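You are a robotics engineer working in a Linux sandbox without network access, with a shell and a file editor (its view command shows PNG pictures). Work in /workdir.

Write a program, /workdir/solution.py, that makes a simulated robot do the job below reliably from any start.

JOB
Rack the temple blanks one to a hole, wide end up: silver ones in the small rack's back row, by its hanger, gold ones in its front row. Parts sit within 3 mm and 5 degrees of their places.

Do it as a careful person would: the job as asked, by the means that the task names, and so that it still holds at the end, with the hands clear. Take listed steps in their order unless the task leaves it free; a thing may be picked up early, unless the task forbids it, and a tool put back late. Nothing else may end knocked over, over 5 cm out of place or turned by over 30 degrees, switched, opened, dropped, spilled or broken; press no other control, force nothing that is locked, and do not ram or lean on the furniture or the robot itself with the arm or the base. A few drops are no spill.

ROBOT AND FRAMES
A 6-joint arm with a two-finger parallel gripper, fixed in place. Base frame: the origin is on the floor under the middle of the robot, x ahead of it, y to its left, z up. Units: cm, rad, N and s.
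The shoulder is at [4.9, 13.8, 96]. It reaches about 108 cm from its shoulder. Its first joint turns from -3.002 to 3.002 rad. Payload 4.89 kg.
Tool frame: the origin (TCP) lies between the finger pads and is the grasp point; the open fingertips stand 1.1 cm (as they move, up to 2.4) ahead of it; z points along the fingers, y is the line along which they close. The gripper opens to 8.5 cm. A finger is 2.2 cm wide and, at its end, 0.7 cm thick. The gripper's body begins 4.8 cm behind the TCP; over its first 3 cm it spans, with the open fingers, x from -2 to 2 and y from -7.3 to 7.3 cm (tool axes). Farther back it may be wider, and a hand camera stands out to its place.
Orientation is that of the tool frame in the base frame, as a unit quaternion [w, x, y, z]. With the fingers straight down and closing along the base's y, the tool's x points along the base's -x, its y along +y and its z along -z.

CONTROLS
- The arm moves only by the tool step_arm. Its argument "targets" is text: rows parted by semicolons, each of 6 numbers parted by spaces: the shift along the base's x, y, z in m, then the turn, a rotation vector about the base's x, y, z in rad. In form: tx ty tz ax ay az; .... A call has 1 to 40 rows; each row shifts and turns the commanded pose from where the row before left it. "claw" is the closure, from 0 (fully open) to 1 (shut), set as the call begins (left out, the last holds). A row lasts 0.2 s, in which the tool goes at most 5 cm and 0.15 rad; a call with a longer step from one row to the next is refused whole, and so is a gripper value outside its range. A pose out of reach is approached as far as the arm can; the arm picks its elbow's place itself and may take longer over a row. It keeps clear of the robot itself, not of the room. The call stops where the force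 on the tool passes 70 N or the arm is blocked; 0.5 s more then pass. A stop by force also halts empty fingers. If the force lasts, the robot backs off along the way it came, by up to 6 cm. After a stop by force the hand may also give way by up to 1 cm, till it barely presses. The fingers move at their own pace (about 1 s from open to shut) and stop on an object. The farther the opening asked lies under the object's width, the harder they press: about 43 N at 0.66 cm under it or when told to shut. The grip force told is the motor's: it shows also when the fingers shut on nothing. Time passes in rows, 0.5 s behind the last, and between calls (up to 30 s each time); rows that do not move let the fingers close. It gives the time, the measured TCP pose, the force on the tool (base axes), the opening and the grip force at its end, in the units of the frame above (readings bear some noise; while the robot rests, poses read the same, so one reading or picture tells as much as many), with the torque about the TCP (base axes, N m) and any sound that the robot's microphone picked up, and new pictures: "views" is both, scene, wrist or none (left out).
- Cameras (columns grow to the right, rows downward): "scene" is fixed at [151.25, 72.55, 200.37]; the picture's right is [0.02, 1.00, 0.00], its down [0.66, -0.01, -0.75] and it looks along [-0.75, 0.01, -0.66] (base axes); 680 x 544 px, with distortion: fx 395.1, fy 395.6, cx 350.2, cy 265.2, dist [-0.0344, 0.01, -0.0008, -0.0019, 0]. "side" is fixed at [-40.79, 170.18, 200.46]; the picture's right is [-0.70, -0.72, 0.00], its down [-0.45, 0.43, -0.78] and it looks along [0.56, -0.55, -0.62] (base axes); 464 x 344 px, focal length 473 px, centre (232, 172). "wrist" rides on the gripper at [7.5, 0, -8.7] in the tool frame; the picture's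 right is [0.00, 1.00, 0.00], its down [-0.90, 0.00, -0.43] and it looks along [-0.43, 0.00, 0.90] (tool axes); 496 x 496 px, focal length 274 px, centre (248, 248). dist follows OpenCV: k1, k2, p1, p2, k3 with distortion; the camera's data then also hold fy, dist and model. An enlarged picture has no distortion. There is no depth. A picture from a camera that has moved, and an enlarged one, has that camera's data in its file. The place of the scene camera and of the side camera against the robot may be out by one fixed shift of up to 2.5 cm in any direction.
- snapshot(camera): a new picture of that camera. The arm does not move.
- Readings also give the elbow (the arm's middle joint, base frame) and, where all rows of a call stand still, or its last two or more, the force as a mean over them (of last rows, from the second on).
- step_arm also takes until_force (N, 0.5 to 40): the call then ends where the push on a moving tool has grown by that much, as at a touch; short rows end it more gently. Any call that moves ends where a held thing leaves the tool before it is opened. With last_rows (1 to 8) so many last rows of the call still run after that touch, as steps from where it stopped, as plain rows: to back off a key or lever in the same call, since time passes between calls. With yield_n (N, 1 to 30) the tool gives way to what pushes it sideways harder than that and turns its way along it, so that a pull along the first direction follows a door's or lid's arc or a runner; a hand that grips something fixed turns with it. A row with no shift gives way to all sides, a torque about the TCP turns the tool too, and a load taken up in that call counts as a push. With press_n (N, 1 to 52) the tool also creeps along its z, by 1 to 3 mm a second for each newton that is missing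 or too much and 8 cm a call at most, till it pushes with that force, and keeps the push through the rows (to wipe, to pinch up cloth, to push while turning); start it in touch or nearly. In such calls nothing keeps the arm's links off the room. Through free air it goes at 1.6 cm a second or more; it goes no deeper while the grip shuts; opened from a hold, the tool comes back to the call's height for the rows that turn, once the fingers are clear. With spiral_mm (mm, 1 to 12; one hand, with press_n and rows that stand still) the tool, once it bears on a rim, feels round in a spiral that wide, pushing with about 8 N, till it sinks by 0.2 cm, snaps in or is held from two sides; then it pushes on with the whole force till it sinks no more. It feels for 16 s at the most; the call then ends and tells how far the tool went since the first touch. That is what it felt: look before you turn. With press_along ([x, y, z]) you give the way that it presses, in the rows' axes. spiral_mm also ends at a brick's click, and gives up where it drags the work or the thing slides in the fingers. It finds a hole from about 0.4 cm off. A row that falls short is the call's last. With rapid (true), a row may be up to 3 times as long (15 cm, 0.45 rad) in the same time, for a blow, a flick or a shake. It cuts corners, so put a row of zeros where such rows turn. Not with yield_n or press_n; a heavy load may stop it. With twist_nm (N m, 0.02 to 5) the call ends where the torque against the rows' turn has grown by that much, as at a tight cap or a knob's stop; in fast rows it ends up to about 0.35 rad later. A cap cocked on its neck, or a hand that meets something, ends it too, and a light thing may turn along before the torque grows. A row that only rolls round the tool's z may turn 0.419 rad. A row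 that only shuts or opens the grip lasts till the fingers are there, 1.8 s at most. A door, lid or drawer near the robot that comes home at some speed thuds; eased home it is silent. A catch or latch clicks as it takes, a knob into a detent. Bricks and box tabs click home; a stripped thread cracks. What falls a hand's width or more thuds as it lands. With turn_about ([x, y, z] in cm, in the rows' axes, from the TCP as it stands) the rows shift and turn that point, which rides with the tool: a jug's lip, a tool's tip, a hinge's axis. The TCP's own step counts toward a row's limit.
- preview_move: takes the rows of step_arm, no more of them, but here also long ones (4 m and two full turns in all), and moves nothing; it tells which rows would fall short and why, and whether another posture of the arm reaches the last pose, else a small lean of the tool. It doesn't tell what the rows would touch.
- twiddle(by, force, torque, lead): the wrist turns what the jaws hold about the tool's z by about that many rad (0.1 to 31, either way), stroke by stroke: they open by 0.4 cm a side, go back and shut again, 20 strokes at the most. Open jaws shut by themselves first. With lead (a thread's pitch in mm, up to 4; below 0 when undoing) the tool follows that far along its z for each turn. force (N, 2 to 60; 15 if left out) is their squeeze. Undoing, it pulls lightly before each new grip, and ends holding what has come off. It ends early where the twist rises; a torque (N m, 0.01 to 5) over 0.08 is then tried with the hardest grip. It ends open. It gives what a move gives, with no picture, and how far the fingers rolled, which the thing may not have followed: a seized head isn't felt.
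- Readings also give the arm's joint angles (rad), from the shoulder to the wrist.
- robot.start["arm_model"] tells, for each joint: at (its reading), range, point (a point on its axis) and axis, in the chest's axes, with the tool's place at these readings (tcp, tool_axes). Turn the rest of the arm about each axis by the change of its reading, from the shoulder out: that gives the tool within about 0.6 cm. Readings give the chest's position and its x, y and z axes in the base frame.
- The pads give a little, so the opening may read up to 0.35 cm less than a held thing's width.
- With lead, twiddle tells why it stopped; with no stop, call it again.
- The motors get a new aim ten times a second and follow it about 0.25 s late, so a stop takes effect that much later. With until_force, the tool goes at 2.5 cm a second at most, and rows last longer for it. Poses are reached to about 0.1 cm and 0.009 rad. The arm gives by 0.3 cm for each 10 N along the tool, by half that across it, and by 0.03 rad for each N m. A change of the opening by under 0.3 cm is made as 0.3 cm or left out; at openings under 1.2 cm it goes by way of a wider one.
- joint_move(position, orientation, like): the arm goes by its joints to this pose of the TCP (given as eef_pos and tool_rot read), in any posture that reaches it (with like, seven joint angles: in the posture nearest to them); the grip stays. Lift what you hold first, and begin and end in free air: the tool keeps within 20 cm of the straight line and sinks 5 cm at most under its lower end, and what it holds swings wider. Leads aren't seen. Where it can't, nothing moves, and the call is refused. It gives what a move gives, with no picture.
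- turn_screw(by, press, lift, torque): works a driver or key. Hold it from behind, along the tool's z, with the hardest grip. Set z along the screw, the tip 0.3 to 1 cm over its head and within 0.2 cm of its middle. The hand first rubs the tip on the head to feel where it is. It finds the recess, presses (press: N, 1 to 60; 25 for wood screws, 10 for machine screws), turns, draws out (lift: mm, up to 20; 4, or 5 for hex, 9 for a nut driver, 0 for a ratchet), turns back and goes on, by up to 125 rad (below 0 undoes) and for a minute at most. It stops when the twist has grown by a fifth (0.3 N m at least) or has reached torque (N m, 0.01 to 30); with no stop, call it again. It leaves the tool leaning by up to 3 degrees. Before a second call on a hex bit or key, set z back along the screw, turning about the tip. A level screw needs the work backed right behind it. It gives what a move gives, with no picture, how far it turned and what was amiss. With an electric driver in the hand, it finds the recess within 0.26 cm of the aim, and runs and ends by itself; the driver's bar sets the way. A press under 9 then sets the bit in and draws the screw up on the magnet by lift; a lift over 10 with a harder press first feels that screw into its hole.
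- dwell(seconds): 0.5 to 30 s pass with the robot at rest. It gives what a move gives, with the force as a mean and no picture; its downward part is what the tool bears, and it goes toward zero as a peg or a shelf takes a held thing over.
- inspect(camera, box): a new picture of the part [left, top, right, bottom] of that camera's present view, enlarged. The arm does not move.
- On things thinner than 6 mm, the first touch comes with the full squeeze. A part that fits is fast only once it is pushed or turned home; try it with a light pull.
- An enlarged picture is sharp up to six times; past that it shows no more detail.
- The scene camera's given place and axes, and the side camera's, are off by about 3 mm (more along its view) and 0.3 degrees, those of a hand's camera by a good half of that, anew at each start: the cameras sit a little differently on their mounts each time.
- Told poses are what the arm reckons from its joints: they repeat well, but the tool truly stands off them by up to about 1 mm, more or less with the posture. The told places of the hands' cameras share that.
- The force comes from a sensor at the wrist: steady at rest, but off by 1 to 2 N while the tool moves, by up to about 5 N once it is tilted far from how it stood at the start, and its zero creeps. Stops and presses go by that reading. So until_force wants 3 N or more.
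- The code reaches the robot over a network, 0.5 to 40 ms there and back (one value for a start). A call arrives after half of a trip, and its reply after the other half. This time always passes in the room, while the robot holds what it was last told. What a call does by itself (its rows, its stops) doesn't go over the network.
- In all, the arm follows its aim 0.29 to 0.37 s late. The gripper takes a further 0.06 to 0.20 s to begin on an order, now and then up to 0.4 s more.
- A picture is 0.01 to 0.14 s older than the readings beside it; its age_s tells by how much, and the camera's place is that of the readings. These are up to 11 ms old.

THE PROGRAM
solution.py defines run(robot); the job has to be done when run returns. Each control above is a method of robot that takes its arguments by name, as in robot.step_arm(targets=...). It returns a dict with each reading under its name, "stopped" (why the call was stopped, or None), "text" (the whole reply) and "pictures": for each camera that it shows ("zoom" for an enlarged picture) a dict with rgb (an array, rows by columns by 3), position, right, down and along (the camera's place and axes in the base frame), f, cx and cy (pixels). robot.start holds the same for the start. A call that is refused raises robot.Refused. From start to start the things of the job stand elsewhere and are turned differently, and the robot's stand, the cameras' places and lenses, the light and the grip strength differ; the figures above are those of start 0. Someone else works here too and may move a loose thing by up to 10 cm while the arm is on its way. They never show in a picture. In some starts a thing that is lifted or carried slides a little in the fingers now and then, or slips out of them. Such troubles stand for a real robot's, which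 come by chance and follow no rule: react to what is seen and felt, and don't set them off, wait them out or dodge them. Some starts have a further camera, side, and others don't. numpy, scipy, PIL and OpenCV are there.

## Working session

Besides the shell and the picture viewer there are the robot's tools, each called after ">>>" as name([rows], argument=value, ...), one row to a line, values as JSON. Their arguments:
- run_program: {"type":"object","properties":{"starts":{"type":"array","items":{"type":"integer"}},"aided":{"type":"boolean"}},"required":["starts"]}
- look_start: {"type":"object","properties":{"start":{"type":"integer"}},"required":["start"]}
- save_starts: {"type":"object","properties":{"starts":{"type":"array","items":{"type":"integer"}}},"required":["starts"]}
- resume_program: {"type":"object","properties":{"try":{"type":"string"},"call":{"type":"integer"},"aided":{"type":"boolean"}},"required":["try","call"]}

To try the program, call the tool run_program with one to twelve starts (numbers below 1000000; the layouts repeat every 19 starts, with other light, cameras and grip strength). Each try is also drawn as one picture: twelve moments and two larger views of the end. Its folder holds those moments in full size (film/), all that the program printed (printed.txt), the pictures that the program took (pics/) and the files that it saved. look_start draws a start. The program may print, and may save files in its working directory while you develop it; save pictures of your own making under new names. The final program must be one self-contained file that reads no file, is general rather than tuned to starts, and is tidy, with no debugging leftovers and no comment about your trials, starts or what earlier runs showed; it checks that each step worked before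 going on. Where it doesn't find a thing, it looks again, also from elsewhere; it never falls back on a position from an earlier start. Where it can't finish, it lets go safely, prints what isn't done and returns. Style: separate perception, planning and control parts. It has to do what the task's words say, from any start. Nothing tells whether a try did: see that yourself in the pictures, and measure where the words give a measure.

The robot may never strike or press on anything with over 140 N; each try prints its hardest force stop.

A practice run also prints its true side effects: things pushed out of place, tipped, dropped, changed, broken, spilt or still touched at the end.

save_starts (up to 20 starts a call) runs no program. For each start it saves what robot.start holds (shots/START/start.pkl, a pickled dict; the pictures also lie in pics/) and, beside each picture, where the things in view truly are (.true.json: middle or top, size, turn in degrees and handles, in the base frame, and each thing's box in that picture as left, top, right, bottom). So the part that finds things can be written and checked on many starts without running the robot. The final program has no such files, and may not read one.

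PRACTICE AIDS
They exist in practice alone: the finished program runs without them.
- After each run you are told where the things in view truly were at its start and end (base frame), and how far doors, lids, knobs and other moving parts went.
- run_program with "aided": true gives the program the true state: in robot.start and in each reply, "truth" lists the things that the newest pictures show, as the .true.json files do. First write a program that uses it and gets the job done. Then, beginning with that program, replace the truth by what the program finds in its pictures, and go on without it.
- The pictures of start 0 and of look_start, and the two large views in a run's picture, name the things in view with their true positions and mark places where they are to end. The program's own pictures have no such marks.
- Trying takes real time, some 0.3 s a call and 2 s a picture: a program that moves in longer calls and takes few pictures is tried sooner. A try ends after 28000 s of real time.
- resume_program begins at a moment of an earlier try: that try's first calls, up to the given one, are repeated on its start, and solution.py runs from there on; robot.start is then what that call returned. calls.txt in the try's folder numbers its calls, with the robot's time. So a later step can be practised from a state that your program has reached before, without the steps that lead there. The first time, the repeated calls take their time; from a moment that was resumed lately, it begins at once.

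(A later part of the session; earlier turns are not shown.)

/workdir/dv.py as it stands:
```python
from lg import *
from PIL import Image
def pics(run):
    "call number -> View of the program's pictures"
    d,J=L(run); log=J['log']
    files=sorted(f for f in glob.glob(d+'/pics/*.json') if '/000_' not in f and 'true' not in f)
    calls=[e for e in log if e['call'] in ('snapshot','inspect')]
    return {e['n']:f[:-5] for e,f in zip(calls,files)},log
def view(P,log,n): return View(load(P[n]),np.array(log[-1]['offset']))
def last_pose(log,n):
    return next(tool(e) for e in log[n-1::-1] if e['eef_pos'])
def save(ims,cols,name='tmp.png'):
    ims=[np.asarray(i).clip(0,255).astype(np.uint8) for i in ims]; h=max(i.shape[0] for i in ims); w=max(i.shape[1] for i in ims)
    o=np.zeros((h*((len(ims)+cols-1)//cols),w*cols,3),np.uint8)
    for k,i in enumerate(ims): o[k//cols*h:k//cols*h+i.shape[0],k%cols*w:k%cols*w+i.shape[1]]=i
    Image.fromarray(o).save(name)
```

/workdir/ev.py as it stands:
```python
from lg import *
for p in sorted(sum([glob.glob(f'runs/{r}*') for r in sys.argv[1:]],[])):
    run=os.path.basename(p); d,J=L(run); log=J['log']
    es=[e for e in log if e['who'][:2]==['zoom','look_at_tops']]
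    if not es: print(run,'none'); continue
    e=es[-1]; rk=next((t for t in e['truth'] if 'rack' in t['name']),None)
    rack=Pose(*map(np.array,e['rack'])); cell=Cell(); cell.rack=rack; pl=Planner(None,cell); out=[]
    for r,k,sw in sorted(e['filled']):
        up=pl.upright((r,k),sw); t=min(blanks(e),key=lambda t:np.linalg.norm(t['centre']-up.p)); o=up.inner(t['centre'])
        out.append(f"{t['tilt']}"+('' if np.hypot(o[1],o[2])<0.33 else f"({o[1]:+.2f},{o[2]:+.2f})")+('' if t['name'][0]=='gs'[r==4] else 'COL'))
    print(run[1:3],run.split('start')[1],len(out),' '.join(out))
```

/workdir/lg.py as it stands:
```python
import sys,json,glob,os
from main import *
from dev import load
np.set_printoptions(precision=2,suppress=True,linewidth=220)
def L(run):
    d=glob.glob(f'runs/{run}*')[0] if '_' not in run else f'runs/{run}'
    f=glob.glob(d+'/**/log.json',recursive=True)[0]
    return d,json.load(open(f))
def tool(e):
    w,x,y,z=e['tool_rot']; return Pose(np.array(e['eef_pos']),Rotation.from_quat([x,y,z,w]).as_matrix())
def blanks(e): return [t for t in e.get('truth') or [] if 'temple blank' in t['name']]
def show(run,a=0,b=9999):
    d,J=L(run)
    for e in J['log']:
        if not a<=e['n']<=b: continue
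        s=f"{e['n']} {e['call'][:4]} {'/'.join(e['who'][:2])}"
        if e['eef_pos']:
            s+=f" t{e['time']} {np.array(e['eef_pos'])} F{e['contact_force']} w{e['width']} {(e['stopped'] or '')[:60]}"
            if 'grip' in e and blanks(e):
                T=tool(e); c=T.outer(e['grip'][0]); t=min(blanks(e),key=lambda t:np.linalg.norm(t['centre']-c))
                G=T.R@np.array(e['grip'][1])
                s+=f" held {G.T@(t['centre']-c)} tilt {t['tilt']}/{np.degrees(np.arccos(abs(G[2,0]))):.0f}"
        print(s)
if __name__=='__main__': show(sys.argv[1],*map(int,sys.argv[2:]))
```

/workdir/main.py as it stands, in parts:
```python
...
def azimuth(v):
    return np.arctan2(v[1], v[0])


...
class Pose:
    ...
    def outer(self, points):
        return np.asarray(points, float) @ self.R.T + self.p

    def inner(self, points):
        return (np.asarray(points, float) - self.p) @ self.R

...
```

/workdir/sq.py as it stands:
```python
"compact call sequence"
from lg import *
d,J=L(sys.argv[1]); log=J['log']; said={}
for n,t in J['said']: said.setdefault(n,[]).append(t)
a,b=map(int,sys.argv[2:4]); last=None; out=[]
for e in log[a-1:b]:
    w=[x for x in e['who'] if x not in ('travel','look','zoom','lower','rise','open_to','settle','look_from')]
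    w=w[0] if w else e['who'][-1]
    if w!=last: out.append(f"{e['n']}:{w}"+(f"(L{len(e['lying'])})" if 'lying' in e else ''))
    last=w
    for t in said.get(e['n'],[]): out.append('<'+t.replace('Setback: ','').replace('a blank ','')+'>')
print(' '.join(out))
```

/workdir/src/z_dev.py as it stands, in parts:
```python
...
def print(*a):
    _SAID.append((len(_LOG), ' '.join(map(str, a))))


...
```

>>> run_program(starts=[0,1,2,5,6,7,9,12,14,16,17,18], aided=true)

```text
start 0: the program ran to its end; ended at 1960 s after 769 calls; force stops 0; side effects: none; picture: runs/017_start0/film.png
truly, at the start (base frame, cm): silver temple blank middle [55.6, 71.5, 78.1], turned -74.0 degrees; gold temple blank middle [56.2, 68.6, 78.1], turned -70.0 degrees; gold temple blank middle [57.3, 65.3, 78.1], turned -74.0 degrees; silver temple blank middle [58.4, 62.5, 78.1], turned -72.0 degrees; gold temple blank middle [59.1, 59.4, 78.1], turned -72.0 degrees; silver temple blank middle [60.4, 56.2, 78.1], turned -74.0 degrees; silver temple blank middle [61.2, 53.5, 78.1], turned -70.0 degrees; gold temple blank middle [81.5, 31.1, 78.1], turned -32.0 degrees; silver temple blank middle [84.2, 28.9, 78.1], turned -35.0 degrees; gold temple blank middle [86.8, 27.2, 78.1], turned -34.0 degrees; silver temple blank middle [89.6, 25.7, 78.1], turned -33.0 degrees; silver temple blank middle [92.2, 23.5, 78.1], turned -35.0 degrees; gold temple blank middle [94.8, 22.1, 78.1], turned -32.0 degrees; gold temple blank middle [97.7, 20.1, 78.1], turned -35.0 degrees
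truly, at the end (base frame, cm): silver temple blank middle [80.7, 47.5, 83.2], turned -96.0 degrees; gold temple blank middle [56.5, 69.3, 78.1], turned -71.0 degrees; gold temple blank middle [57.7, 66.0, 78.1], turned -74.0 degrees; silver temple blank middle [81.7, 46.4, 83.2], turned -95.0 degrees; gold temple blank middle [55.6, 73.3, 78.1], turned -73.0 degrees; silver temple blank middle [82.8, 45.3, 83.2], turned -95.0 degrees; gold temple blank middle [68.0, 38.7, 76.1], turned -139.0 degrees; gold temple blank middle [86.8, 27.2, 78.1], turned -34.0 degrees; silver temple blank middle [68.7, 33.0, 76.3], turned -84.0 degrees; gold temple blank middle [94.8, 22.1, 78.1], turned -32.0 degrees; gold temple blank middle [97.7, 20.1, 78.1], turned -35.0 degrees; ribbed board middle [89.5, 25.5, 77.0], turned -34.0 degrees; small coating rack middle [78.3, 47.2, 91.2], turned -45.0 degrees; sponge middle [106.1, 45.3, 77.6]
slipped out of the fingers. x4 [50, 122, 198]; could not be gripped. x4 [65, 324, 361]; is not as it seemed. x3 [81, 375, 377]; DROP x3 [119, 195, 442]; there is no clear way for the arm. x1 [298]; is not where it was. x10 [458, 467, 508]; Not done: 2 holes of the silver row are empty. x1 [769]; Not done: 7 holes of the gold row are empty. x1 [769] real 2725

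start 1: the program ran to its end; ended at 1150 s after 622 calls; force stops 0; side effects: none; picture: runs/017_start1/film.png
truly, at the start (base frame, cm): silver temple blank middle [34.5, 79.9, 78.1], turned -27.0 degrees; gold temple blank middle [36.9, 78.4, 78.1], turned -23.0 degrees; gold temple blank middle [40.1, 77.0, 78.1], turned -27.0 degrees; silver temple blank middle [42.9, 75.9, 78.1], turned -25.0 degrees; gold temple blank middle [45.7, 74.2, 78.1], turned -25.0 degrees; silver temple blank middle [48.9, 73.0, 78.1], turned -27.0 degrees; silver temple blank middle [51.4, 71.7, 78.1], turned -23.0 degrees; gold temple blank middle [72.3, 53.2, 78.1], turned -48.0 degrees; silver temple blank middle [74.3, 50.3, 78.1], turned -51.0 degrees; gold temple blank middle [76.4, 48.0, 78.1], turned -50.0 degrees; silver temple blank middle [78.5, 45.8, 78.1], turned -49.0 degrees; silver temple blank middle [80.5, 42.9, 78.1], turned -52.0 degrees; gold temple blank middle [82.5, 40.9, 78.1], turned -48.0 degrees; gold temple blank middle [84.8, 38.1, 78.1], turned -52.0 degrees
truly, at the end (base frame, cm): silver temple blank middle [68.7, 59.4, 83.2], turned 85.0 degrees; gold temple blank middle [62.5, 57.7, 83.2], turned -101.0 degrees; gold temple blank middle [63.6, 56.6, 83.2], turned -100.0 degrees; silver temple blank middle [67.5, 60.5, 83.2], turned -95.0 degrees; gold temple blank middle [64.7, 55.5, 83.2], turned -100.0 degrees; silver temple blank middle [66.5, 61.7, 83.2], turned 85.0 degrees; silver temple blank middle [65.3, 62.8, 83.2], turned -95.0 degrees; gold temple blank middle [61.3, 58.9, 83.2], turned 80.0 degrees; silver temple blank middle [64.3, 64.0, 83.2], turned -95.0 degrees; gold temple blank middle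 [60.2, 60.0, 83.2], turned -100.0 degrees; silver temple blank middle [63.0, 65.0, 83.2], turned -95.0 degrees; silver temple blank middle [61.9, 66.2, 83.2], turned -95.0 degrees; gold temple blank middle [59.1, 61.1, 83.2], turned -100.0 degrees; gold temple blank middle [58.0, 62.3, 83.2], turned -100.0 degrees; small coating rack middle [64.2, 61.3, 91.2], turned -45.0 degrees; ribbed board middle [43.2, 75.0, 77.0], turned -28.0 degrees
DROP x6 [27, 144, 302]; slipped out of the fingers. x10 [30, 122, 147]; is not where it was. x1 [46]; lay on its edge. x2 [60, 399]; could not be gripped. x2 [318, 331] real 1363

start 2: the program ran to its end; ended at 898 s after 527 calls; force stops 0; side effects: none; picture: runs/017_start2/film.png
truly, at the start (base frame, cm): silver temple blank middle [42.8, 60.2, 78.1], turned -51.0 degrees; gold temple blank middle [44.4, 57.9, 78.1], turned -47.0 degrees; gold temple blank middle [46.8, 55.3, 78.1], turned -50.0 degrees; silver temple blank middle [49.0, 53.2, 78.1], turned -48.0 degrees; gold temple blank middle [50.8, 50.5, 78.1], turned -48.0 degrees; silver temple blank middle [53.3, 48.2, 78.1], turned -50.0 degrees; silver temple blank middle [55.1, 46.0, 78.1], turned -47.0 degrees; gold temple blank middle [76.4, 27.6, 78.1], turned -57.0 degrees; silver temple blank middle [77.9, 24.5, 78.1], turned -60.0 degrees; gold temple blank middle [79.6, 21.9, 78.1], turned -58.0 degrees; silver temple blank middle [81.4, 19.3, 78.1], turned -58.0 degrees; silver temple blank middle [82.9, 16.2, 78.1], turned -60.0 degrees; gold temple blank middle [84.6, 13.9, 78.1], turned -57.0 degrees; gold temple blank middle [86.4, 10.9, 78.1], turned -60.0 degrees; ribbed board middle [48.9, 53.0, 77.0], turned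 -49.0 degrees
truly, at the end (base frame, cm): silver temple blank middle [73.5, 40.4, 83.2], turned -95.0 degrees; gold temple blank middle [69.5, 36.5, 83.2], turned -100.0 degrees; gold temple blank middle [70.7, 35.4, 83.2], turned -100.0 degrees; silver temple blank middle [74.6, 39.3, 83.2], turned -95.0 degrees; gold temple blank middle [71.8, 34.2, 83.2], turned -100.0 degrees; silver temple blank middle [75.8, 38.2, 83.2], turned -86.0 degrees; silver temple blank middle [72.3, 41.6, 83.2], turned -95.0 degrees; gold temple blank middle [68.4, 37.6, 83.2], turned -100.0 degrees; silver temple blank middle [71.2, 42.7, 83.2], turned -95.0 degrees; gold temple blank middle [67.3, 38.8, 83.2], turned 80.0 degrees; silver temple blank middle [70.1, 43.8, 83.2], turned -95.0 degrees; silver temple blank middle [68.9, 45.0, 83.2], turned -95.0 degrees; gold temple blank middle [66.1, 39.9, 83.2], turned -100.0 degrees; gold temple blank middle [65.0, 41.0, 83.2], turned 80.0 degrees; small coating rack middle [71.2, 40.1, 91.2], turned -45.0 degrees; ribbed board middle [48.9, 53.0, 77.0], turned -49.0 degrees
DROP x5 [119, 167, 309]; slipped out of the fingers. x9 [122, 170, 216]; has turned in the fingers. x1 [206] real 1152

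start 5: the program ran to its end; ended at 1470 s after 792 calls; force stops 0; side effects: none; picture: runs/017_start5/film.png
truly, at the start (base frame, cm): silver temple blank middle [47.4, 74.7, 78.1], turned -58.0 degrees; gold temple blank middle [48.7, 72.2, 78.1], turned -54.0 degrees; gold temple blank middle [50.8, 69.3, 78.1], turned -58.0 degrees; silver temple blank middle [52.6, 66.9, 78.1], turned -56.0 degrees; gold temple blank middle [54.1, 64.1, 78.1], turned -56.0 degrees; silver temple blank middle [56.2, 61.4, 78.1], turned -58.0 degrees; silver temple blank middle [57.8, 59.0, 78.1], turned -54.0 degrees; gold temple blank middle [77.4, 39.6, 78.1], turned -46.0 degrees; silver temple blank middle [79.5, 36.8, 78.1], turned -49.0 degrees; gold temple blank middle [81.6, 34.6, 78.1], turned -48.0 degrees; silver temple blank middle [83.8, 32.4, 78.1], turned -47.0 degrees; silver temple blank middle [85.9, 29.6, 78.1], turned -50.0 degrees; gold temple blank middle [88.0, 27.7, 78.1], turned -46.0 degrees; gold temple blank middle [90.3, 25.0, 78.1], turned -50.0 degrees
truly, at the end (base frame, cm): silver temple blank middle [72.4, 55.7, 83.2], turned -95.0 degrees; gold temple blank middle [69.5, 50.7, 83.2], turned 80.0 degrees; gold temple blank middle [71.8, 48.4, 83.2], turned -100.0 degrees; silver temple blank middle [74.7, 53.5, 83.2], turned -95.0 degrees; gold temple blank middle [67.3, 52.9, 83.2], turned -100.0 degrees; silver temple blank middle [69.1, 59.2, 83.2], turned 85.0 degrees; silver temple blank middle [75.7, 52.3, 83.2], turned 85.0 degrees; gold temple blank middle [70.8, 49.6, 83.2], turned -100.0 degrees; silver temple blank middle [73.5, 54.6, 83.2], turned -96.0 degrees; gold temple blank middle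 [68.5, 51.8, 83.2], turned -100.0 degrees; silver temple blank middle [71.3, 56.9, 83.2], turned -95.0 degrees; silver temple blank middle [70.1, 58.0, 83.2], turned -94.0 degrees; gold temple blank middle [66.3, 54.1, 83.2], turned -100.0 degrees; gold temple blank middle [65.0, 55.2, 83.2], turned -100.0 degrees; small coating rack middle [71.2, 54.3, 91.2], turned -45.0 degrees; ribbed board middle [52.5, 66.9, 77.0], turned -56.0 degrees
DROP x6 [27, 191, 257]; slipped out of the fingers. x12 [30, 105, 194]; is not where it was. x1 [119]; lay on its edge. x2 [149, 529]; did not go into its hole. x2 [222, 400]; is not as it seemed. x2 [348, 350] real 1819

start 6: the program ran to its end; ended at 880 s after 502 calls; force stops 0; side effects: none; picture: runs/017_start6/film.png
truly, at the start (base frame, cm): silver temple blank middle [30.8, 69.1, 78.1], turned -64.0 degrees; gold temple blank middle [31.8, 66.5, 78.1], turned -60.0 degrees; gold temple blank middle [33.6, 63.4, 78.1], turned -63.0 degrees; silver temple blank middle [35.2, 60.9, 78.1], turned -61.0 degrees; gold temple blank middle [36.4, 57.9, 78.1], turned -61.0 degrees; silver temple blank middle [38.3, 55.0, 78.1], turned -63.0 degrees; silver temple blank middle [39.6, 52.5, 78.1], turned -60.0 degrees; gold temple blank middle [61.8, 34.8, 78.1], turned -54.0 degrees; silver temple blank middle [63.5, 31.7, 78.1], turned -57.0 degrees; gold temple blank middle [65.4, 29.3, 78.1], turned -55.0 degrees; silver temple blank middle [67.3, 26.8, 78.1], turned -55.0 degrees; silver temple blank middle [69.0, 23.8, 78.1], turned -57.0 degrees; gold temple blank middle [70.8, 21.6, 78.1], turned -53.0 degrees; gold temple blank middle [72.8, 18.6, 78.1], turned -57.0 degrees; ribbed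 board middle [35.1, 60.7, 77.0], turned -62.0 degrees
truly, at the end (base frame, cm): silver temple blank middle [60.5, 46.4, 83.2], turned -95.0 degrees; gold temple blank middle [55.4, 43.6, 83.2], turned -99.0 degrees; gold temple blank middle [57.6, 41.3, 83.2], turned -100.0 degrees; silver temple blank middle [54.8, 52.0, 83.2], turned -94.0 degrees; gold temple blank middle [53.1, 45.8, 83.2], turned -100.0 degrees; silver temple blank middle [56.0, 50.9, 83.2], turned -94.0 degrees; silver temple blank middle [59.4, 47.5, 83.2], turned -94.0 degrees; gold temple blank middle [52.0, 47.0, 83.2], turned -100.0 degrees; silver temple blank middle [57.1, 49.8, 83.2], turned -95.0 degrees; gold temple blank middle [56.5, 42.5, 83.2], turned -100.0 degrees; silver temple blank middle [61.6, 45.2, 83.2], turned -95.0 degrees; silver temple blank middle [58.2, 48.6, 83.2], turned 86.0 degrees; gold temple blank middle [54.3, 44.7, 83.2], turned -100.0 degrees; gold temple blank middle [50.9, 48.1, 83.2], turned -100.0 degrees; small coating rack middle [57.1, 47.2, 91.2], turned -45.0 degrees; ribbed board middle [35.1, 60.7, 77.0], turned -62.0 degrees
DROP x6 [18, 48, 138]; slipped out of the fingers. x6 [21, 51, 141]; is not as it seemed. x1 [78]; is not where it was. x1 [438] real 1129

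start 7: the program ran to its end; ended at 1190 s after 764 calls; force stops 0; side effects: none; picture: runs/017_start7/film.png
truly, at the start (base frame, cm): silver temple blank middle [32.3, 66.5, 78.1], turned -28.0 degrees; gold temple blank middle [34.7, 64.9, 78.1], turned -25.0 degrees; gold temple blank middle [37.9, 63.4, 78.1], turned -28.0 degrees; silver temple blank middle [40.7, 62.2, 78.1], turned -26.0 degrees; gold temple blank middle [43.4, 60.5, 78.1], turned -26.0 degrees; silver temple blank middle [46.5, 59.2, 78.1], turned -28.0 degrees; silver temple blank middle [49.1, 57.9, 78.1], turned -25.0 degrees; gold temple blank middle [64.7, 35.7, 78.1], turned -56.0 degrees; silver temple blank middle [66.3, 32.5, 78.1], turned -59.0 degrees; gold temple blank middle [68.0, 30.0, 78.1], turned -57.0 degrees; silver temple blank middle [69.9, 27.5, 78.1], turned -57.0 degrees; silver temple blank middle [71.4, 24.4, 78.1], turned -59.0 degrees; gold temple blank middle [73.2, 22.1, 78.1], turned -56.0 degrees; gold temple blank middle [75.0, 19.1, 78.1], turned -59.0 degrees; small coating rack middle [60.6, 50.7, 91.2], turned -45.0 degrees; ribbed board middle [69.8, 27.3, 77.0], turned -58.0 degrees
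truly, at the end (base frame, cm): silver temple blank middle [61.8, 52.1, 83.2], turned -95.0 degrees; gold temple blank middle [61.2, 44.8, 83.2], turned -100.0 degrees; gold temple blank middle [58.9, 47.0, 83.2], turned -100.0 degrees; silver temple blank middle [64.0, 49.8, 83.2], turned -95.0 degrees; gold temple blank middle [57.8, 48.2, 83.2], turned -100.0 degrees; silver temple blank middle [60.6, 53.2, 83.2], turned -95.0 degrees; silver temple blank middle [58.3, 55.5, 83.2], turned 85.0 degrees; gold temple blank middle [60.1, 45.9, 83.2], turned -100.0 degrees; silver temple blank middle [65.2, 48.7, 83.2], turned -95.0 degrees; gold temple blank middle [54.4, 51.6, 83.2], turned -100.0 degrees; silver temple blank middle [59.6, 54.4, 83.2], turned -95.0 degrees; silver temple blank middle [62.9, 50.9, 83.2], turned -95.0 degrees; gold temple blank middle [56.7, 49.3, 83.2], turned -101.0 degrees; gold temple blank middle [55.6, 50.4, 83.2], turned -100.0 degrees; small coating rack middle [60.7, 50.6, 91.2], turned -45.0 degrees; ribbed board middle [40.8, 62.1, 77.0], turned -26.0 degrees
is not as it seemed. x13 [14, 60, 160]; DROP x6 [20, 66, 202]; slipped out of the fingers. x8 [23, 69, 171]; is not where it was. x9 [94, 112, 145]; could not be gripped. x1 [127]; A blank stands askew in its hole. x1 [285]; lay on its edge. x3 [469, 542, 578] real 1468

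start 9: the program ran to its end; ended at 1791 s after 1314 calls; force stops 0; side effects: none; picture: runs/017_start9/film.png
truly, at the start (base frame, cm): silver temple blank middle [38.6, 66.1, 78.1], turned -72.0 degrees; gold temple blank middle [39.3, 63.3, 78.1], turned -68.0 degrees; gold temple blank middle [40.5, 60.0, 78.1], turned -72.0 degrees; silver temple blank middle [41.7, 57.3, 78.1], turned -70.0 degrees; gold temple blank middle [42.5, 54.1, 78.1], turned -70.0 degrees; silver temple blank middle [43.9, 51.0, 78.1], turned -72.0 degrees; silver temple blank middle [44.8, 48.3, 78.1], turned -68.0 degrees; gold temple blank middle [69.1, 33.0, 78.1], turned -31.0 degrees; silver temple blank middle [71.8, 30.8, 78.1], turned -34.0 degrees; gold temple blank middle [74.4, 29.3, 78.1], turned -33.0 degrees; silver temple blank middle [77.2, 27.7, 78.1], turned -32.0 degrees; silver temple blank middle [79.9, 25.5, 78.1], turned -35.0 degrees; gold temple blank middle [82.4, 24.2, 78.1], turned -31.0 degrees; gold temple blank middle [85.4, 22.3, 78.1], turned -35.0 degrees; small coating rack middle [64.2, 47.2, 91.2], turned -45.0 degrees; ribbed board middle [41.6, 57.2, 77.0], turned -70.0 degrees
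truly, at the end (base frame, cm): silver temple blank middle [63.1, 50.9, 83.2], turned -95.0 degrees; gold temple blank middle [61.3, 44.7, 83.2], turned -100.0 degrees; gold temple blank middle [64.7, 41.3, 83.2], turned -100.0 degrees; silver temple blank middle [67.5, 46.4, 83.2], turned -95.0 degrees; gold temple blank middle [62.5, 43.6, 83.2], turned -100.0 degrees; silver temple blank middle [64.1, 49.8, 83.2], turned 85.0 degrees; silver temple blank middle [69.1, 45.4, 83.2], turned -96.0 degrees; gold temple blank middle [60.2, 45.9, 83.2], turned -100.0 degrees; silver temple blank middle [66.4, 47.5, 83.2], turned -95.0 degrees; gold temple blank middle [63.6, 42.5, 83.2], turned -100.0 degrees; silver temple blank middle [65.3, 48.7, 83.2], turned -95.0 degrees; silver temple blank middle [63.5, 27.5, 76.3], turned 90.0 degrees; gold temple blank middle [57.9, 48.1, 83.2], turned -100.0 degrees; gold temple blank middle [59.1, 47.0, 83.2], turned -100.0 degrees; small coating rack middle [64.2, 47.2, 91.2], turned -45.0 degrees; ribbed board middle [41.7, 57.2, 77.0], turned -70.0 degrees
DROP x6 [32, 155, 276]; slipped out of the fingers. x7 [35, 158, 279]; A blank stands askew in its hole. x5 [107, 118, 118]; has turned in the fingers. x1 [128]; is not where it was. x2 [203, 855]; lay on its edge. x1 [219]; is not as it seemed. x3 [392, 394, 441]; did not go into its hole. x1 [575]; Not done: 1 holes of the silver row are empty. x1 [1314]; Not done: 1 racked blanks stand askew. x1 [1314] real 2431

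start 12: the program ran to its end; ended at 1488 s after 992 calls; force stops 0; side effects: tr silver on the floor; picture: runs/017_start12/film.png
truly, at the start (base frame, cm): silver temple blank middle [36.0, 71.6, 78.1], turned -53.0 degrees; gold temple blank middle [37.6, 69.1, 78.1], turned -49.0 degrees; gold temple blank middle [39.9, 66.5, 78.1], turned -52.0 degrees; silver temple blank middle [41.9, 64.3, 78.1], turned -50.0 degrees; gold temple blank middle [43.6, 61.6, 78.1], turned -50.0 degrees; silver temple blank middle [46.0, 59.1, 78.1], turned -52.0 degrees; silver temple blank middle [47.8, 56.8, 78.1], turned -49.0 degrees; gold temple blank middle [67.1, 37.1, 78.1], turned -41.0 degrees; silver temple blank middle [69.4, 34.5, 78.1], turned -44.0 degrees; gold temple blank middle [71.7, 32.5, 78.1], turned -43.0 degrees; silver temple blank middle [74.1, 30.5, 78.1], turned -42.0 degrees; silver temple blank middle [76.4, 27.9, 78.1], turned -45.0 degrees; gold temple blank middle [78.7, 26.1, 78.1], turned -41.0 degrees; gold temple blank middle [81.3, 23.7, 78.1], turned -44.0 degrees; ribbed board middle [41.8, 64.1, 77.0], turned -51.0 degrees
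truly, at the end (base frame, cm): gold temple blank middle [61.4, 51.8, 83.2], turned -100.0 degrees; gold temple blank middle [63.6, 49.5, 83.2], turned -100.0 degrees; silver temple blank middle [63.1, 58.0, 83.2], turned -95.0 degrees; gold temple blank middle [60.1, 53.0, 83.2], turned 80.0 degrees; silver temple blank middle [65.2, 55.7, 83.2], turned -95.0 degrees; silver temple blank middle [66.4, 54.6, 83.2], turned -95.0 degrees; gold temple blank middle [64.7, 48.4, 83.2], turned -100.0 degrees; silver temple blank middle [68.7, 52.3, 83.2], turned -95.0 degrees; gold temple blank middle [62.5, 50.6, 83.2], turned -101.0 degrees; silver temple blank middle [67.6, 53.4, 83.2], turned -95.0 degrees; silver temple blank middle [64.2, 56.8, 83.2], turned -95.0 degrees; gold temple blank middle [53.9, 58.0, 76.3], turned -104.0 degrees; gold temple blank middle [59.1, 54.0, 83.2], turned -100.0 degrees; small coating rack middle [64.2, 54.3, 91.2], turned -45.0 degrees; ribbed board middle [41.8, 64.3, 77.0], turned -51.0 degrees; ribbed board middle [74.1, 30.3, 77.0], turned -43.0 degrees
DROP x6 [18, 62, 270]; slipped out of the fingers. x6 [21, 65, 273]; is not as it seemed. x2 [780, 782]; lay on its edge. x1 [791]; Not done: 1 holes of the silver row are empty. x1 [992]; Not done: 1 holes of the gold row are empty. x1 [992] real 1950

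start 14: the program ran to its end; ended at 800 s after 437 calls; force stops 0; side effects: none; picture: runs/017_start14/film.png
truly, at the start (base frame, cm): silver temple blank middle [36.7, 63.1, 78.1], turned -33.0 degrees; gold temple blank middle [39.0, 61.3, 78.1], turned -29.0 degrees; gold temple blank middle [42.1, 59.6, 78.1], turned -33.0 degrees; silver temple blank middle [44.7, 58.2, 78.1], turned -31.0 degrees; gold temple blank middle [47.3, 56.3, 78.1], turned -31.0 degrees; silver temple blank middle [50.3, 54.8, 78.1], turned -33.0 degrees; silver temple blank middle [52.8, 53.2, 78.1], turned -29.0 degrees; gold temple blank middle [74.3, 32.0, 78.1], turned -52.0 degrees; silver temple blank middle [76.2, 29.0, 78.1], turned -55.0 degrees; gold temple blank middle [78.1, 26.6, 78.1], turned -53.0 degrees; silver temple blank middle [80.1, 24.2, 78.1], turned -53.0 degrees; silver temple blank middle [81.9, 21.2, 78.1], turned -55.0 degrees; gold temple blank middle [83.8, 19.0, 78.1], turned -51.0 degrees; gold temple blank middle [85.9, 16.2, 78.1], turned -55.0 degrees; small coating rack middle [64.2, 40.1, 91.2], turned -45.0 degrees; ribbed board middle [44.7, 58.1, 77.0], turned -31.0 degrees
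truly, at the end (base frame, cm): silver temple blank middle [68.7, 38.2, 83.2], turned -95.0 degrees; gold temple blank middle [64.8, 34.3, 83.2], turned -100.0 degrees; gold temple blank middle [63.7, 35.4, 83.2], turned -100.0 degrees; silver temple blank middle [67.7, 39.4, 83.2], turned -95.0 degrees; gold temple blank middle [62.5, 36.5, 83.2], turned -101.0 degrees; silver temple blank middle [66.5, 40.5, 83.2], turned -94.0 degrees; silver temple blank middle [65.4, 41.6, 83.2], turned -95.0 degrees; gold temple blank middle [61.4, 37.7, 83.2], turned -100.0 degrees; silver temple blank middle [64.3, 42.7, 83.2], turned -95.0 degrees; gold temple blank middle [60.2, 38.8, 83.2], turned -100.0 degrees; silver temple blank middle [63.2, 43.9, 83.2], turned -95.0 degrees; silver temple blank middle [61.8, 45.0, 83.2], turned 85.0 degrees; gold temple blank middle [59.2, 39.9, 83.2], turned -100.0 degrees; gold temple blank middle [58.1, 41.1, 83.2], turned 80.0 degrees; small coating rack middle [64.2, 40.1, 91.2], turned -45.0 degrees; ribbed board middle [80.0, 24.0, 77.0], turned -54.0 degrees
DROP x4 [83, 155, 264]; slipped out of the fingers. x4 [86, 158, 267]; lay on its edge. x1 [292] real 1047

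start 16: the program ran to its end; ended at 2163 s after 1306 calls; force stops 0; side effects: none; picture: runs/017_start16/film.png
truly, at the start (base frame, cm): silver temple blank middle [32.3, 61.1, 78.1], turned -18.0 degrees; gold temple blank middle [34.9, 60.0, 78.1], turned -14.0 degrees; gold temple blank middle [38.3, 59.2, 78.1], turned -18.0 degrees; silver temple blank middle [41.3, 58.5, 78.1], turned -16.0 degrees; gold temple blank middle [44.3, 57.3, 78.1], turned -15.0 degrees; silver temple blank middle [47.6, 56.6, 78.1], turned -18.0 degrees; silver temple blank middle [50.4, 55.8, 78.1], turned -14.0 degrees; gold temple blank middle [69.8, 35.0, 78.1], turned -56.0 degrees; silver temple blank middle [71.3, 31.9, 78.1], turned -59.0 degrees; gold temple blank middle [73.1, 29.3, 78.1], turned -58.0 degrees; silver temple blank middle [74.9, 26.8, 78.1], turned -57.0 degrees; silver temple blank middle [76.4, 23.7, 78.1], turned -60.0 degrees; gold temple blank middle [78.2, 21.4, 78.1], turned -56.0 degrees; gold temple blank middle [80.0, 18.4, 78.1], turned -60.0 degrees
truly, at the end (base frame, cm): sponge middle [91.9, 45.3, 77.6]; ribbed board middle [74.8, 26.6, 77.0], turned -58.0 degrees; pen middle [104.7, 58.0, 76.5], turned 30.0 degrees; hand brush middle [111.0, 48.8, 79.9], turned 43.0 degrees; small coating rack middle [64.2, 47.2, 91.2], turned -45.0 degrees; stained cotton rag middle [81.9, 69.6, 76.3], its own corners [[57.4, 66.8, 76.7], [83.2, 46.8, 76.4], [104.2, 71.8, 76.5], [78.3, 91.8, 76.3]], 100% lying open
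DROP x7 [33, 74, 241]; slipped out of the fingers. x7 [36, 77, 244]; did not go into its hole. x2 [140, 184]; is not where it was. x23 [206, 305, 440]; lay on its edge. x3 [216, 474, 523]; is not as it seemed. x3 [307, 309, 514]; could not be gripped. x5 [315, 708, 727]; A blank stands askew in its hole. x1 [572]; Not done: 1 holes of the gold row are empty. x1 [1306] real 2705

start 17: the program ran to its end; ended at 1560 s after 793 calls; force stops 0; side effects: none; picture: runs/017_start17/film.png
truly, at the start (base frame, cm): silver temple blank middle [43.4, 79.9, 78.1], turned -69.0 degrees; gold temple blank middle [44.2, 77.2, 78.1], turned -65.0 degrees; gold temple blank middle [45.7, 74.0, 78.1], turned -68.0 degrees; silver temple blank middle [47.1, 71.3, 78.1], turned -66.0 degrees; gold temple blank middle [48.0, 68.2, 78.1], turned -66.0 degrees; silver temple blank middle [49.6, 65.2, 78.1], turned -68.0 degrees; silver temple blank middle [50.7, 62.6, 78.1], turned -65.0 degrees; gold temple blank middle [73.6, 47.3, 78.1], turned -36.0 degrees; silver temple blank middle [76.1, 44.8, 78.1], turned -40.0 degrees; gold temple blank middle [78.6, 43.0, 78.1], turned -38.0 degrees; silver temple blank middle [81.2, 41.2, 78.1], turned -37.0 degrees; silver temple blank middle [83.7, 38.8, 78.1], turned -40.0 degrees; gold temple blank middle [86.1, 37.3, 78.1], turned -36.0 degrees; gold temple blank middle [88.8, 35.0, 78.1], turned -40.0 degrees
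truly, at the end (base frame, cm): gold temple blank middle [63.9, 65.8, 76.1], turned -46.0 degrees; silver temple blank middle [68.9, 66.1, 83.2], turned -95.0 degrees; ribbed board middle [81.2, 41.1, 77.0], turned -39.0 degrees; sponge middle [99.0, 59.4, 77.6]; small coating rack middle [71.2, 61.3, 91.2], turned -45.0 degrees; hand brush middle [118.1, 63.0, 79.9], turned 43.0 degrees
DROP x7 [32, 97, 202]; slipped out of the fingers. x9 [35, 100, 205]; is not as it seemed. x3 [82, 244, 386]; lay on its edge. x2 [363, 395]; has turned in the fingers. x1 [464]; A blank stands askew in its hole. x1 [612]; Not done: 1 holes of the gold row are empty. x1 [793] real 2034

start 18: the program ran to its end; ended at 1267 s after 726 calls; force stops 0; side effects: none; picture: runs/017_start18/film.png
truly, at the start (base frame, cm): silver temple blank middle [31.4, 63.4, 78.1], turned -29.0 degrees; gold temple blank middle [33.7, 61.8, 78.1], turned -25.0 degrees; gold temple blank middle [36.9, 60.3, 78.1], turned -29.0 degrees; silver temple blank middle [39.7, 59.0, 78.1], turned -27.0 degrees; gold temple blank middle [42.4, 57.3, 78.1], turned -27.0 degrees; silver temple blank middle [45.5, 56.0, 78.1], turned -29.0 degrees; silver temple blank middle [48.1, 54.6, 78.1], turned -25.0 degrees; gold temple blank middle [68.1, 33.1, 78.1], turned -35.0 degrees; silver temple blank middle [70.7, 30.8, 78.1], turned -38.0 degrees; gold temple blank middle [73.2, 29.0, 78.1], turned -37.0 degrees; silver temple blank middle [75.8, 27.2, 78.1], turned -36.0 degrees; silver temple blank middle [78.3, 24.9, 78.1], turned -39.0 degrees; gold temple blank middle [80.8, 23.4, 78.1], turned -35.0 degrees; gold temple blank middle [83.6, 21.2, 78.1], turned -39.0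 degrees; small coating rack middle [60.6, 43.7, 91.2], turned -45.0 degrees; ribbed board middle [39.7, 58.9, 77.0], turned -27.0 degrees
truly, at the end (base frame, cm): silver temple blank middle [58.4, 48.5, 83.2], turned -95.0 degrees; gold temple blank middle [61.3, 37.8, 83.2], turned -100.0 degrees; gold temple blank middle [59.3, 40.5, 83.2], turned 42.0 degrees; silver temple blank middle [65.2, 41.7, 83.2], turned -95.0 degrees; gold temple blank middle [60.2, 38.9, 83.2], turned -100.0 degrees; silver temple blank middle [64.2, 42.9, 83.2], turned -96.0 degrees; silver temple blank middle [63.0, 44.0, 83.2], turned -95.0 degrees; gold temple blank middle [55.7, 43.5, 83.2], turned -100.0 degrees; silver temple blank middle [61.8, 45.1, 83.2], turned -95.0 degrees; gold temple blank middle [57.9, 41.2, 83.2], turned 80.0 degrees; silver temple blank middle [59.6, 47.4, 83.2], turned -95.0 degrees; silver temple blank middle [60.7, 46.2, 83.2], turned -94.0 degrees; gold temple blank middle [56.8, 42.3, 83.2], turned -100.0 degrees; gold temple blank middle [54.6, 44.6, 83.2], turned -100.0 degrees; small coating rack middle [60.8, 43.7, 91.2], turned -45.0 degrees; ribbed board middle [39.6, 58.9, 77.0], turned -28.0 degrees
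DROP x7 [18, 115, 263]; slipped out of the fingers. x13 [21, 118, 149]; A blank stands askew in its hole. x3 [70, 323, 381]; is not as it seemed. x6 [143, 191, 213]; lay on its edge. x4 [167, 541, 560]; could not be gripped. x1 [198]; is not where it was. x2 [211, 580]; has turned in the fingers. x1 [704] real 1479
```

```bash
cd /workdir && python ev.py 017; cat > dz.py <<'E'
"per drop: where it landed (rack frame), calls until the next racking"
from lg import *
for p in sorted(sum([glob.glob(f'runs/{r}*') for r in sys.argv[1:]],[]),key=lambda p:int(p.split('start')[1])):
    run=os.path.basename(p); d,J=L(run); log=J['log']; out=[]
    for n,t in J['said']:
        if 'slipped' not in t: continue
        e=log[n-1]; rack=Pose(*map(np.array,e['rack'])); nf=len(e['filled'])
        nxt=next((x['n'] for x in log[n:] if len(x['filled'])>nf),9999)
        if nxt-n<75: continue
        g=next(x for x in log[n-1::-1] if 'grip' in x); c=rack.inner(tool(g).outer(g['grip'][0]))
        out.append(f"{n}+{nxt-n}@{c.round().astype(int)}")
    print(run[-2:],*out)
E
python dz.py 017
```

```text
17 0 5 3 2 2(-0.32,-0.21) 3 2
17 1 14 3 2 2 3 3 4 2 2 3 2 3 2 3 2
17 12 12 2 2 2 2 2 3 2 2 2 3 2 3
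17 14 14 2 3(-0.34,-0.01) 2(-0.33,+0.13) 3 2(-0.36,+0.08) 2 2 4(-0.30,+0.22) 3 3 3 2 3 2
17 16 13 4(-0.40,+0.11) 3(-0.37,+0.14) 5(-0.44,+0.16) 4(-0.40,+0.10) 2(-0.36,+0.04) 9 2 3(-0.40,+0.06) 4(-0.38,+0.19) 3(-0.33,+0.03) 3(-0.41,+0.05) 4(-0.39,+0.19) 3(-0.35,+0.12)
17 17 13 2 2(-0.33,+0.06) 2 2 2 2 2 2 2 2(-0.34,+0.02) 2 2 2
17 18 14 2 3 4(-0.37,+0.07) 3(-0.34,+0.11) 7 3(-0.37,+0.06) 3(-0.35,+0.10) 4(-0.35,+0.16) 4 4(-0.38,+0.12) 3(-0.35,+0.16) 3 2 3(-0.36,+0.15)
17 2 14 2 2 2 2 3 2 2 2 2 2 2 3 3 3
17 5 14 2(-0.30,+0.18) 2 2(-0.32,+0.13) 2 3 2 2 2 4 3 2 2 3 3(-0.27,+0.20)
17 6 14 3 2 2(-0.31,+0.17) 2 2 3 2(-0.30,+0.21) 2 3 3 2 3 2 3(-0.30,+0.14)
17 7 14 3 3 3 2 3 2 2 2 2 2 3 3(-0.33,-0.03) 2 2
17 9 13 3 4 2 2 2 2 2 2 2 2 2 2 4(-0.08,-0.34)
t0 198+227@[-6 -1  7] 445+9554@[ 0 -7  7]
t1
t2 413+112@[31 -9 -1] 439+86@[ 8 -9  6]
t5 30+144@[-1 -8  9]
t6
t7 171+112@[  2 -11  -2] 205+78@[-5 -8  9] 355+131@[-8 -1  7]
t9 279+127@[14 -9  3] 419+140@[-12  -9   4] 667+184@[-8 -6  7] 992+318@[-15 -13  -1] 1138+172@[-12  -9   2]
12 65+131@[ -3 -11  10] 273+139@[ -7 -11   5] 465+161@[-5 -7  7] 646+160@[-7 -6  7] 826+164@[-7 -7  6]
14 352+81@[-7 -7  6]
16 294+261@[ -2 -10   7] 427+128@[-12  -9   3]
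17 348+138@[-28  -9  -1] 375+111@[ 10 -11   6]
18 417+117@[-26  -8  -2] 431+103@[-21 -11   1]
```

```bash
cd /workdir && cat > s2.py <<'E'
"strays in the rack's frame: estimates and truth, when changed"
from lg import *
d,J=L(sys.argv[1]); last=None; a,b=map(int,sys.argv[2:4]); log=J['log']
def odd(c,tilt): return not (abs(c[2]-78.1)<0.15 and abs(tilt-90)<2) and not (abs(c[2]-83.2)<0.15 and tilt<12)
ls=lt=None
for e in log[a-1:b]:
    if 'lying' in e and 'rack' in e:
        rack=Pose(*map(np.array,e['rack'])); f=lambda p:'%.1f,%.1f,%.1f'%(*rack.inner(p)[:2],p[2]-76)
        s=sorted(f"{c[0]}({f(np.array(p))} {np.degrees(azimuth(rack.R.T@ax)):.0f} {np.degrees(np.arcsin(ax[2])):.0f})" for c,p,ax in e['lying'] if abs(p[2]-78.1)>0.25 or abs(ax[2])>0.04)
        t=sorted(f"{t['name'][0]}({f(np.array(t['centre']))} y{t['yaw']+45:.0f} t{t['tilt']})" for t in blanks(e) if odd(t['centre'],t['tilt']) and 'grip' not in e)
        o=[]
        if s!=ls: o+=s or ['-']; ls=s
        if t and t!=lt: o+=['T']+t; lt=t
        if o: print(e['n'],*o)
E
python sq.py 017_start0 440 620 | sed 's/confirm(L[0-9]*) //g; s/[0-9]*:pick //g' | cut -c1-1200; python s2.py 017_start0 440 620 | cut -c1-200 | head -24
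```

```text
442:_sab_insert <DROP> 445:check_hold <slipped out of the fingers.> 446:look_at_tops 448:scan 451:place_stray 458:<is not where it was.> 459:scan 462:place_stray 467:<is not where it was.> 468:scan 471:place_stray 479:shove 485:scan 488:place_stray 492:shove 498:scan 501:place_stray 508:<is not where it was.> 509:scan 512:place_stray 518:shove 524:scan 527:place_stray 531:scan 534:place_stray 541:<is not where it was.> 542:scan 545:place_stray 552:<is not where it was.> 553:scan 556:place_stray 560:scan 563:place_stray 567:scan 570:place_stray 572:scan 578:place_stray 583:<is not where it was.> 584:scan 587:place_stray 594:<is not where it was.> 595:scan 598:place_stray 602:scan 605:place_stray 612:<is not where it was.> 613:scan 616:place_stray 620:scan
447 g(16.3,17.5,2.5 -76 13) s(-1.5,-4.3,3.9 143 46) T g(-1.1,-7.8,0.1 y-92 t90) s(-1.3,-4.4,3.9 y225 t43) s(2.6,-14.0,0.3 y-48 t89)
449 g(16.3,17.5,2.5 -76 13) s(-1.5,-4.4,3.9 143 46) T g(-1.1,-7.8,0.1 y-92 t90) s(-1.3,-4.4,3.9 y225 t43) s(2.6,-14.1,0.3 y-48 t89)
458 g(-1.1,-7.8,0.2 177 0) g(16.3,17.5,2.5 -76 13) s(-1.4,-4.4,3.9 145 47) s(1.1,-13.8,5.6 -60 39)
460 g(-1.1,-7.8,0.2 177 0) g(16.3,17.5,2.5 -76 13) s(-1.4,-4.4,3.9 145 47)
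467 g(-1.2,-7.9,0.2 177 0) g(16.3,17.5,2.5 -76 13) s(-1.4,-4.4,3.9 145 47) s(1.9,-13.8,5.6 -47 31)
469 g(-1.2,-7.9,0.2 177 0) g(16.3,17.5,2.5 -76 13) s(-1.4,-4.4,3.9 145 47)
486 g(-1.1,-7.9,0.3 178 2) g(16.3,17.5,2.5 -76 13) s(-1.4,-4.4,4.0 146 48) T g(-1.1,-8.0,0.1 y-93 t90) s(-1.3,-4.4,3.9 y225 t43) s(3.1,-15.7,0.3 y-43 t89)
499 g(-1.1,-8.0,0.2 177 0) g(16.3,17.5,2.5 -76 13) s(-1.4,-4.4,4.0 146 48) T g(-1.1,-8.3,0.1 y-93 t90) s(-1.3,-4.4,3.9 y225 t43) s(3.2,-15.8,0.3 y-43 t89)
508 g(-1.2,-8.2,0.2 177 0) g(16.3,17.5,2.5 -76 13) s(-1.4,-4.4,4.0 146 48) s(0.4,-14.1,5.1 132 -31)
510 g(-1.2,-8.2,0.2 177 0) g(16.3,17.5,2.5 -76 13) s(-1.4,-4.4,4.0 146 48)
525 g(-1.2,-8.2,0.2 177 0) g(16.3,17.5,2.5 -76 13) s(-1.5,-4.4,3.9 145 47) T g(-1.4,-12.6,0.1 y-94 t90) s(-1.3,-4.4,3.9 y225 t43) s(3.2,-16.2,0.3 y-39 t89)
532 g(16.3,17.5,2.5 -76 13) s(-1.5,-4.4,3.9 145 47)
541 g(-1.4,-12.6,0.2 176 0) g(16.3,17.5,2.5 -76 13) s(-0.5,-13.8,2.4 -48 31) s(-1.4,-4.4,4.0 146 48)
543 g(-1.4,-12.6,0.2 176 0) g(16.3,17.5,2.5 -76 13) s(-1.4,-4.4,4.0 146 48)
552 g(-1.4,-12.6,0.2 176 0) g(16.3,17.5,2.5 -76 13) s(-0.5,-13.8,2.2 135 -27) s(-1.4,-4.4,4.1 146 48)
554 g(-1.4,-12.6,0.2 176 0) g(16.3,17.5,2.5 -76 13) s(-1.4,-4.4,4.1 146 48)
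568 g(-1.4,-12.7,0.2 176 0) g(16.3,17.5,2.5 -76 13) s(-1.4,-4.4,4.1 146 48)
583 g(-1.4,-12.6,0.2 176 0) g(16.3,17.5,2.5 -76 13) s(-1.4,-4.4,4.1 146 48) s(2.8,-16.6,4.2 -41 31)
585 g(-1.4,-12.6,0.2 176 0) g(16.3,17.5,2.5 -76 13) s(-1.4,-4.4,4.1 146 48)
594 g(-1.4,-12.6,0.2 176 0) g(16.3,17.5,2.5 -76 13) s(-1.4,-4.4,4.1 146 48) s(0.1,-14.5,2.5 -43 31)
596 g(-1.4,-12.6,0.2 176 0) g(16.3,17.5,2.5 -76 13) s(-1.4,-4.4,4.1 146 48)
603 g(-1.4,-12.7,0.2 176 0) g(16.3,17.5,2.5 -76 13) s(-1.4,-4.4,4.1 146 48)
612 g(-1.4,-12.7,0.2 176 0) g(16.3,17.5,2.5 -76 13) s(-1.4,-4.4,4.0 146 48) s(1.3,-16.3,4.4 -46 38)
614 g(-1.4,-12.7,0.2 176 0) g(16.3,17.5,2.5 -76 13) s(-1.4,-4.4,4.0 146 48)
```

```bash
cd /workdir && cat sh.py; python sh.py 017_start0 449 450 457 455
```

```text
from dv import *
run=sys.argv[1]; P,log=pics(run); ims=[]
for n in map(int,sys.argv[2:]):
    im=np.ascontiguousarray(view(P,log,n).rgb.astype(np.uint8)); im=cv2.resize(im,(496,496),interpolation=cv2.INTER_AREA)
    cv2.putText(im,str(n),(5,18),0,0.6,(255,0,0),2); ims.append(im)
save(ims,min(len(ims),3))Traceback (most recent call last):
  File "/workdir/sh.py", line 4, in <module>
    im=np.ascontiguousarray(view(P,log,n).rgb.astype(np.uint8)); im=cv2.resize(im,(496,496),interpolation=cv2.INTER_AREA)
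                            ~~~~^^^^^^^^^
  File "/workdir/dv.py", line 9, in view
    def view(P,log,n): return View(load(P[n]),np.array(log[-1]['offset']))
                                        ~^^^
KeyError: 457
```

View /workdir/tmp.png

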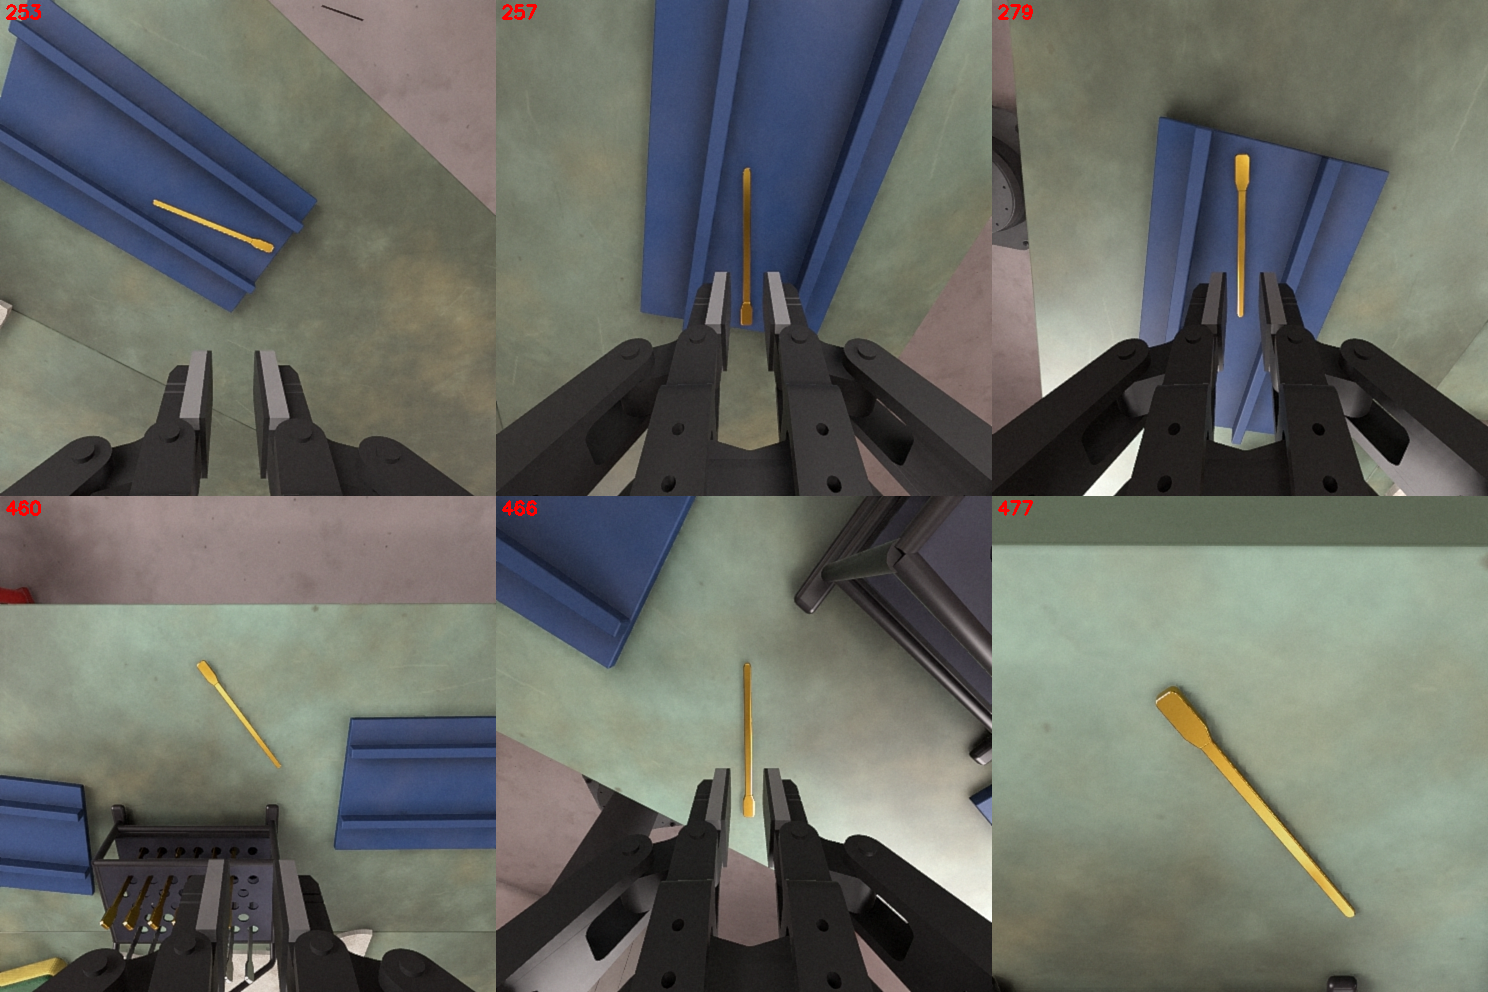

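```bash
cd /workdir && python lg.py 017_start0 448 458 | cut -c1-60; python sh.py 017_start0 450 452 456
```

```text
448 step travel/look_from t845.0 [73.   42.2  98.09] F[0.1, 
449 snap look/scan
450 insp zoom/scan
451 step travel/look_from t848.5 [69.38 39.77 92.08] F[-0.6,
452 insp zoom/place_stray
453 step travel/look_from t850.4 [69.73 44.33 90.71] F[-1.0,
454 insp zoom/place_stray
455 step travel/look_from t852.2 [65.23 29.79 93.06] F[-1.0,
456 insp zoom/place_stray
457 step travel/pick t855.8 [68.98 36.8  87.39] F[0.3, 0.1, 
458 snap look/confirm
```

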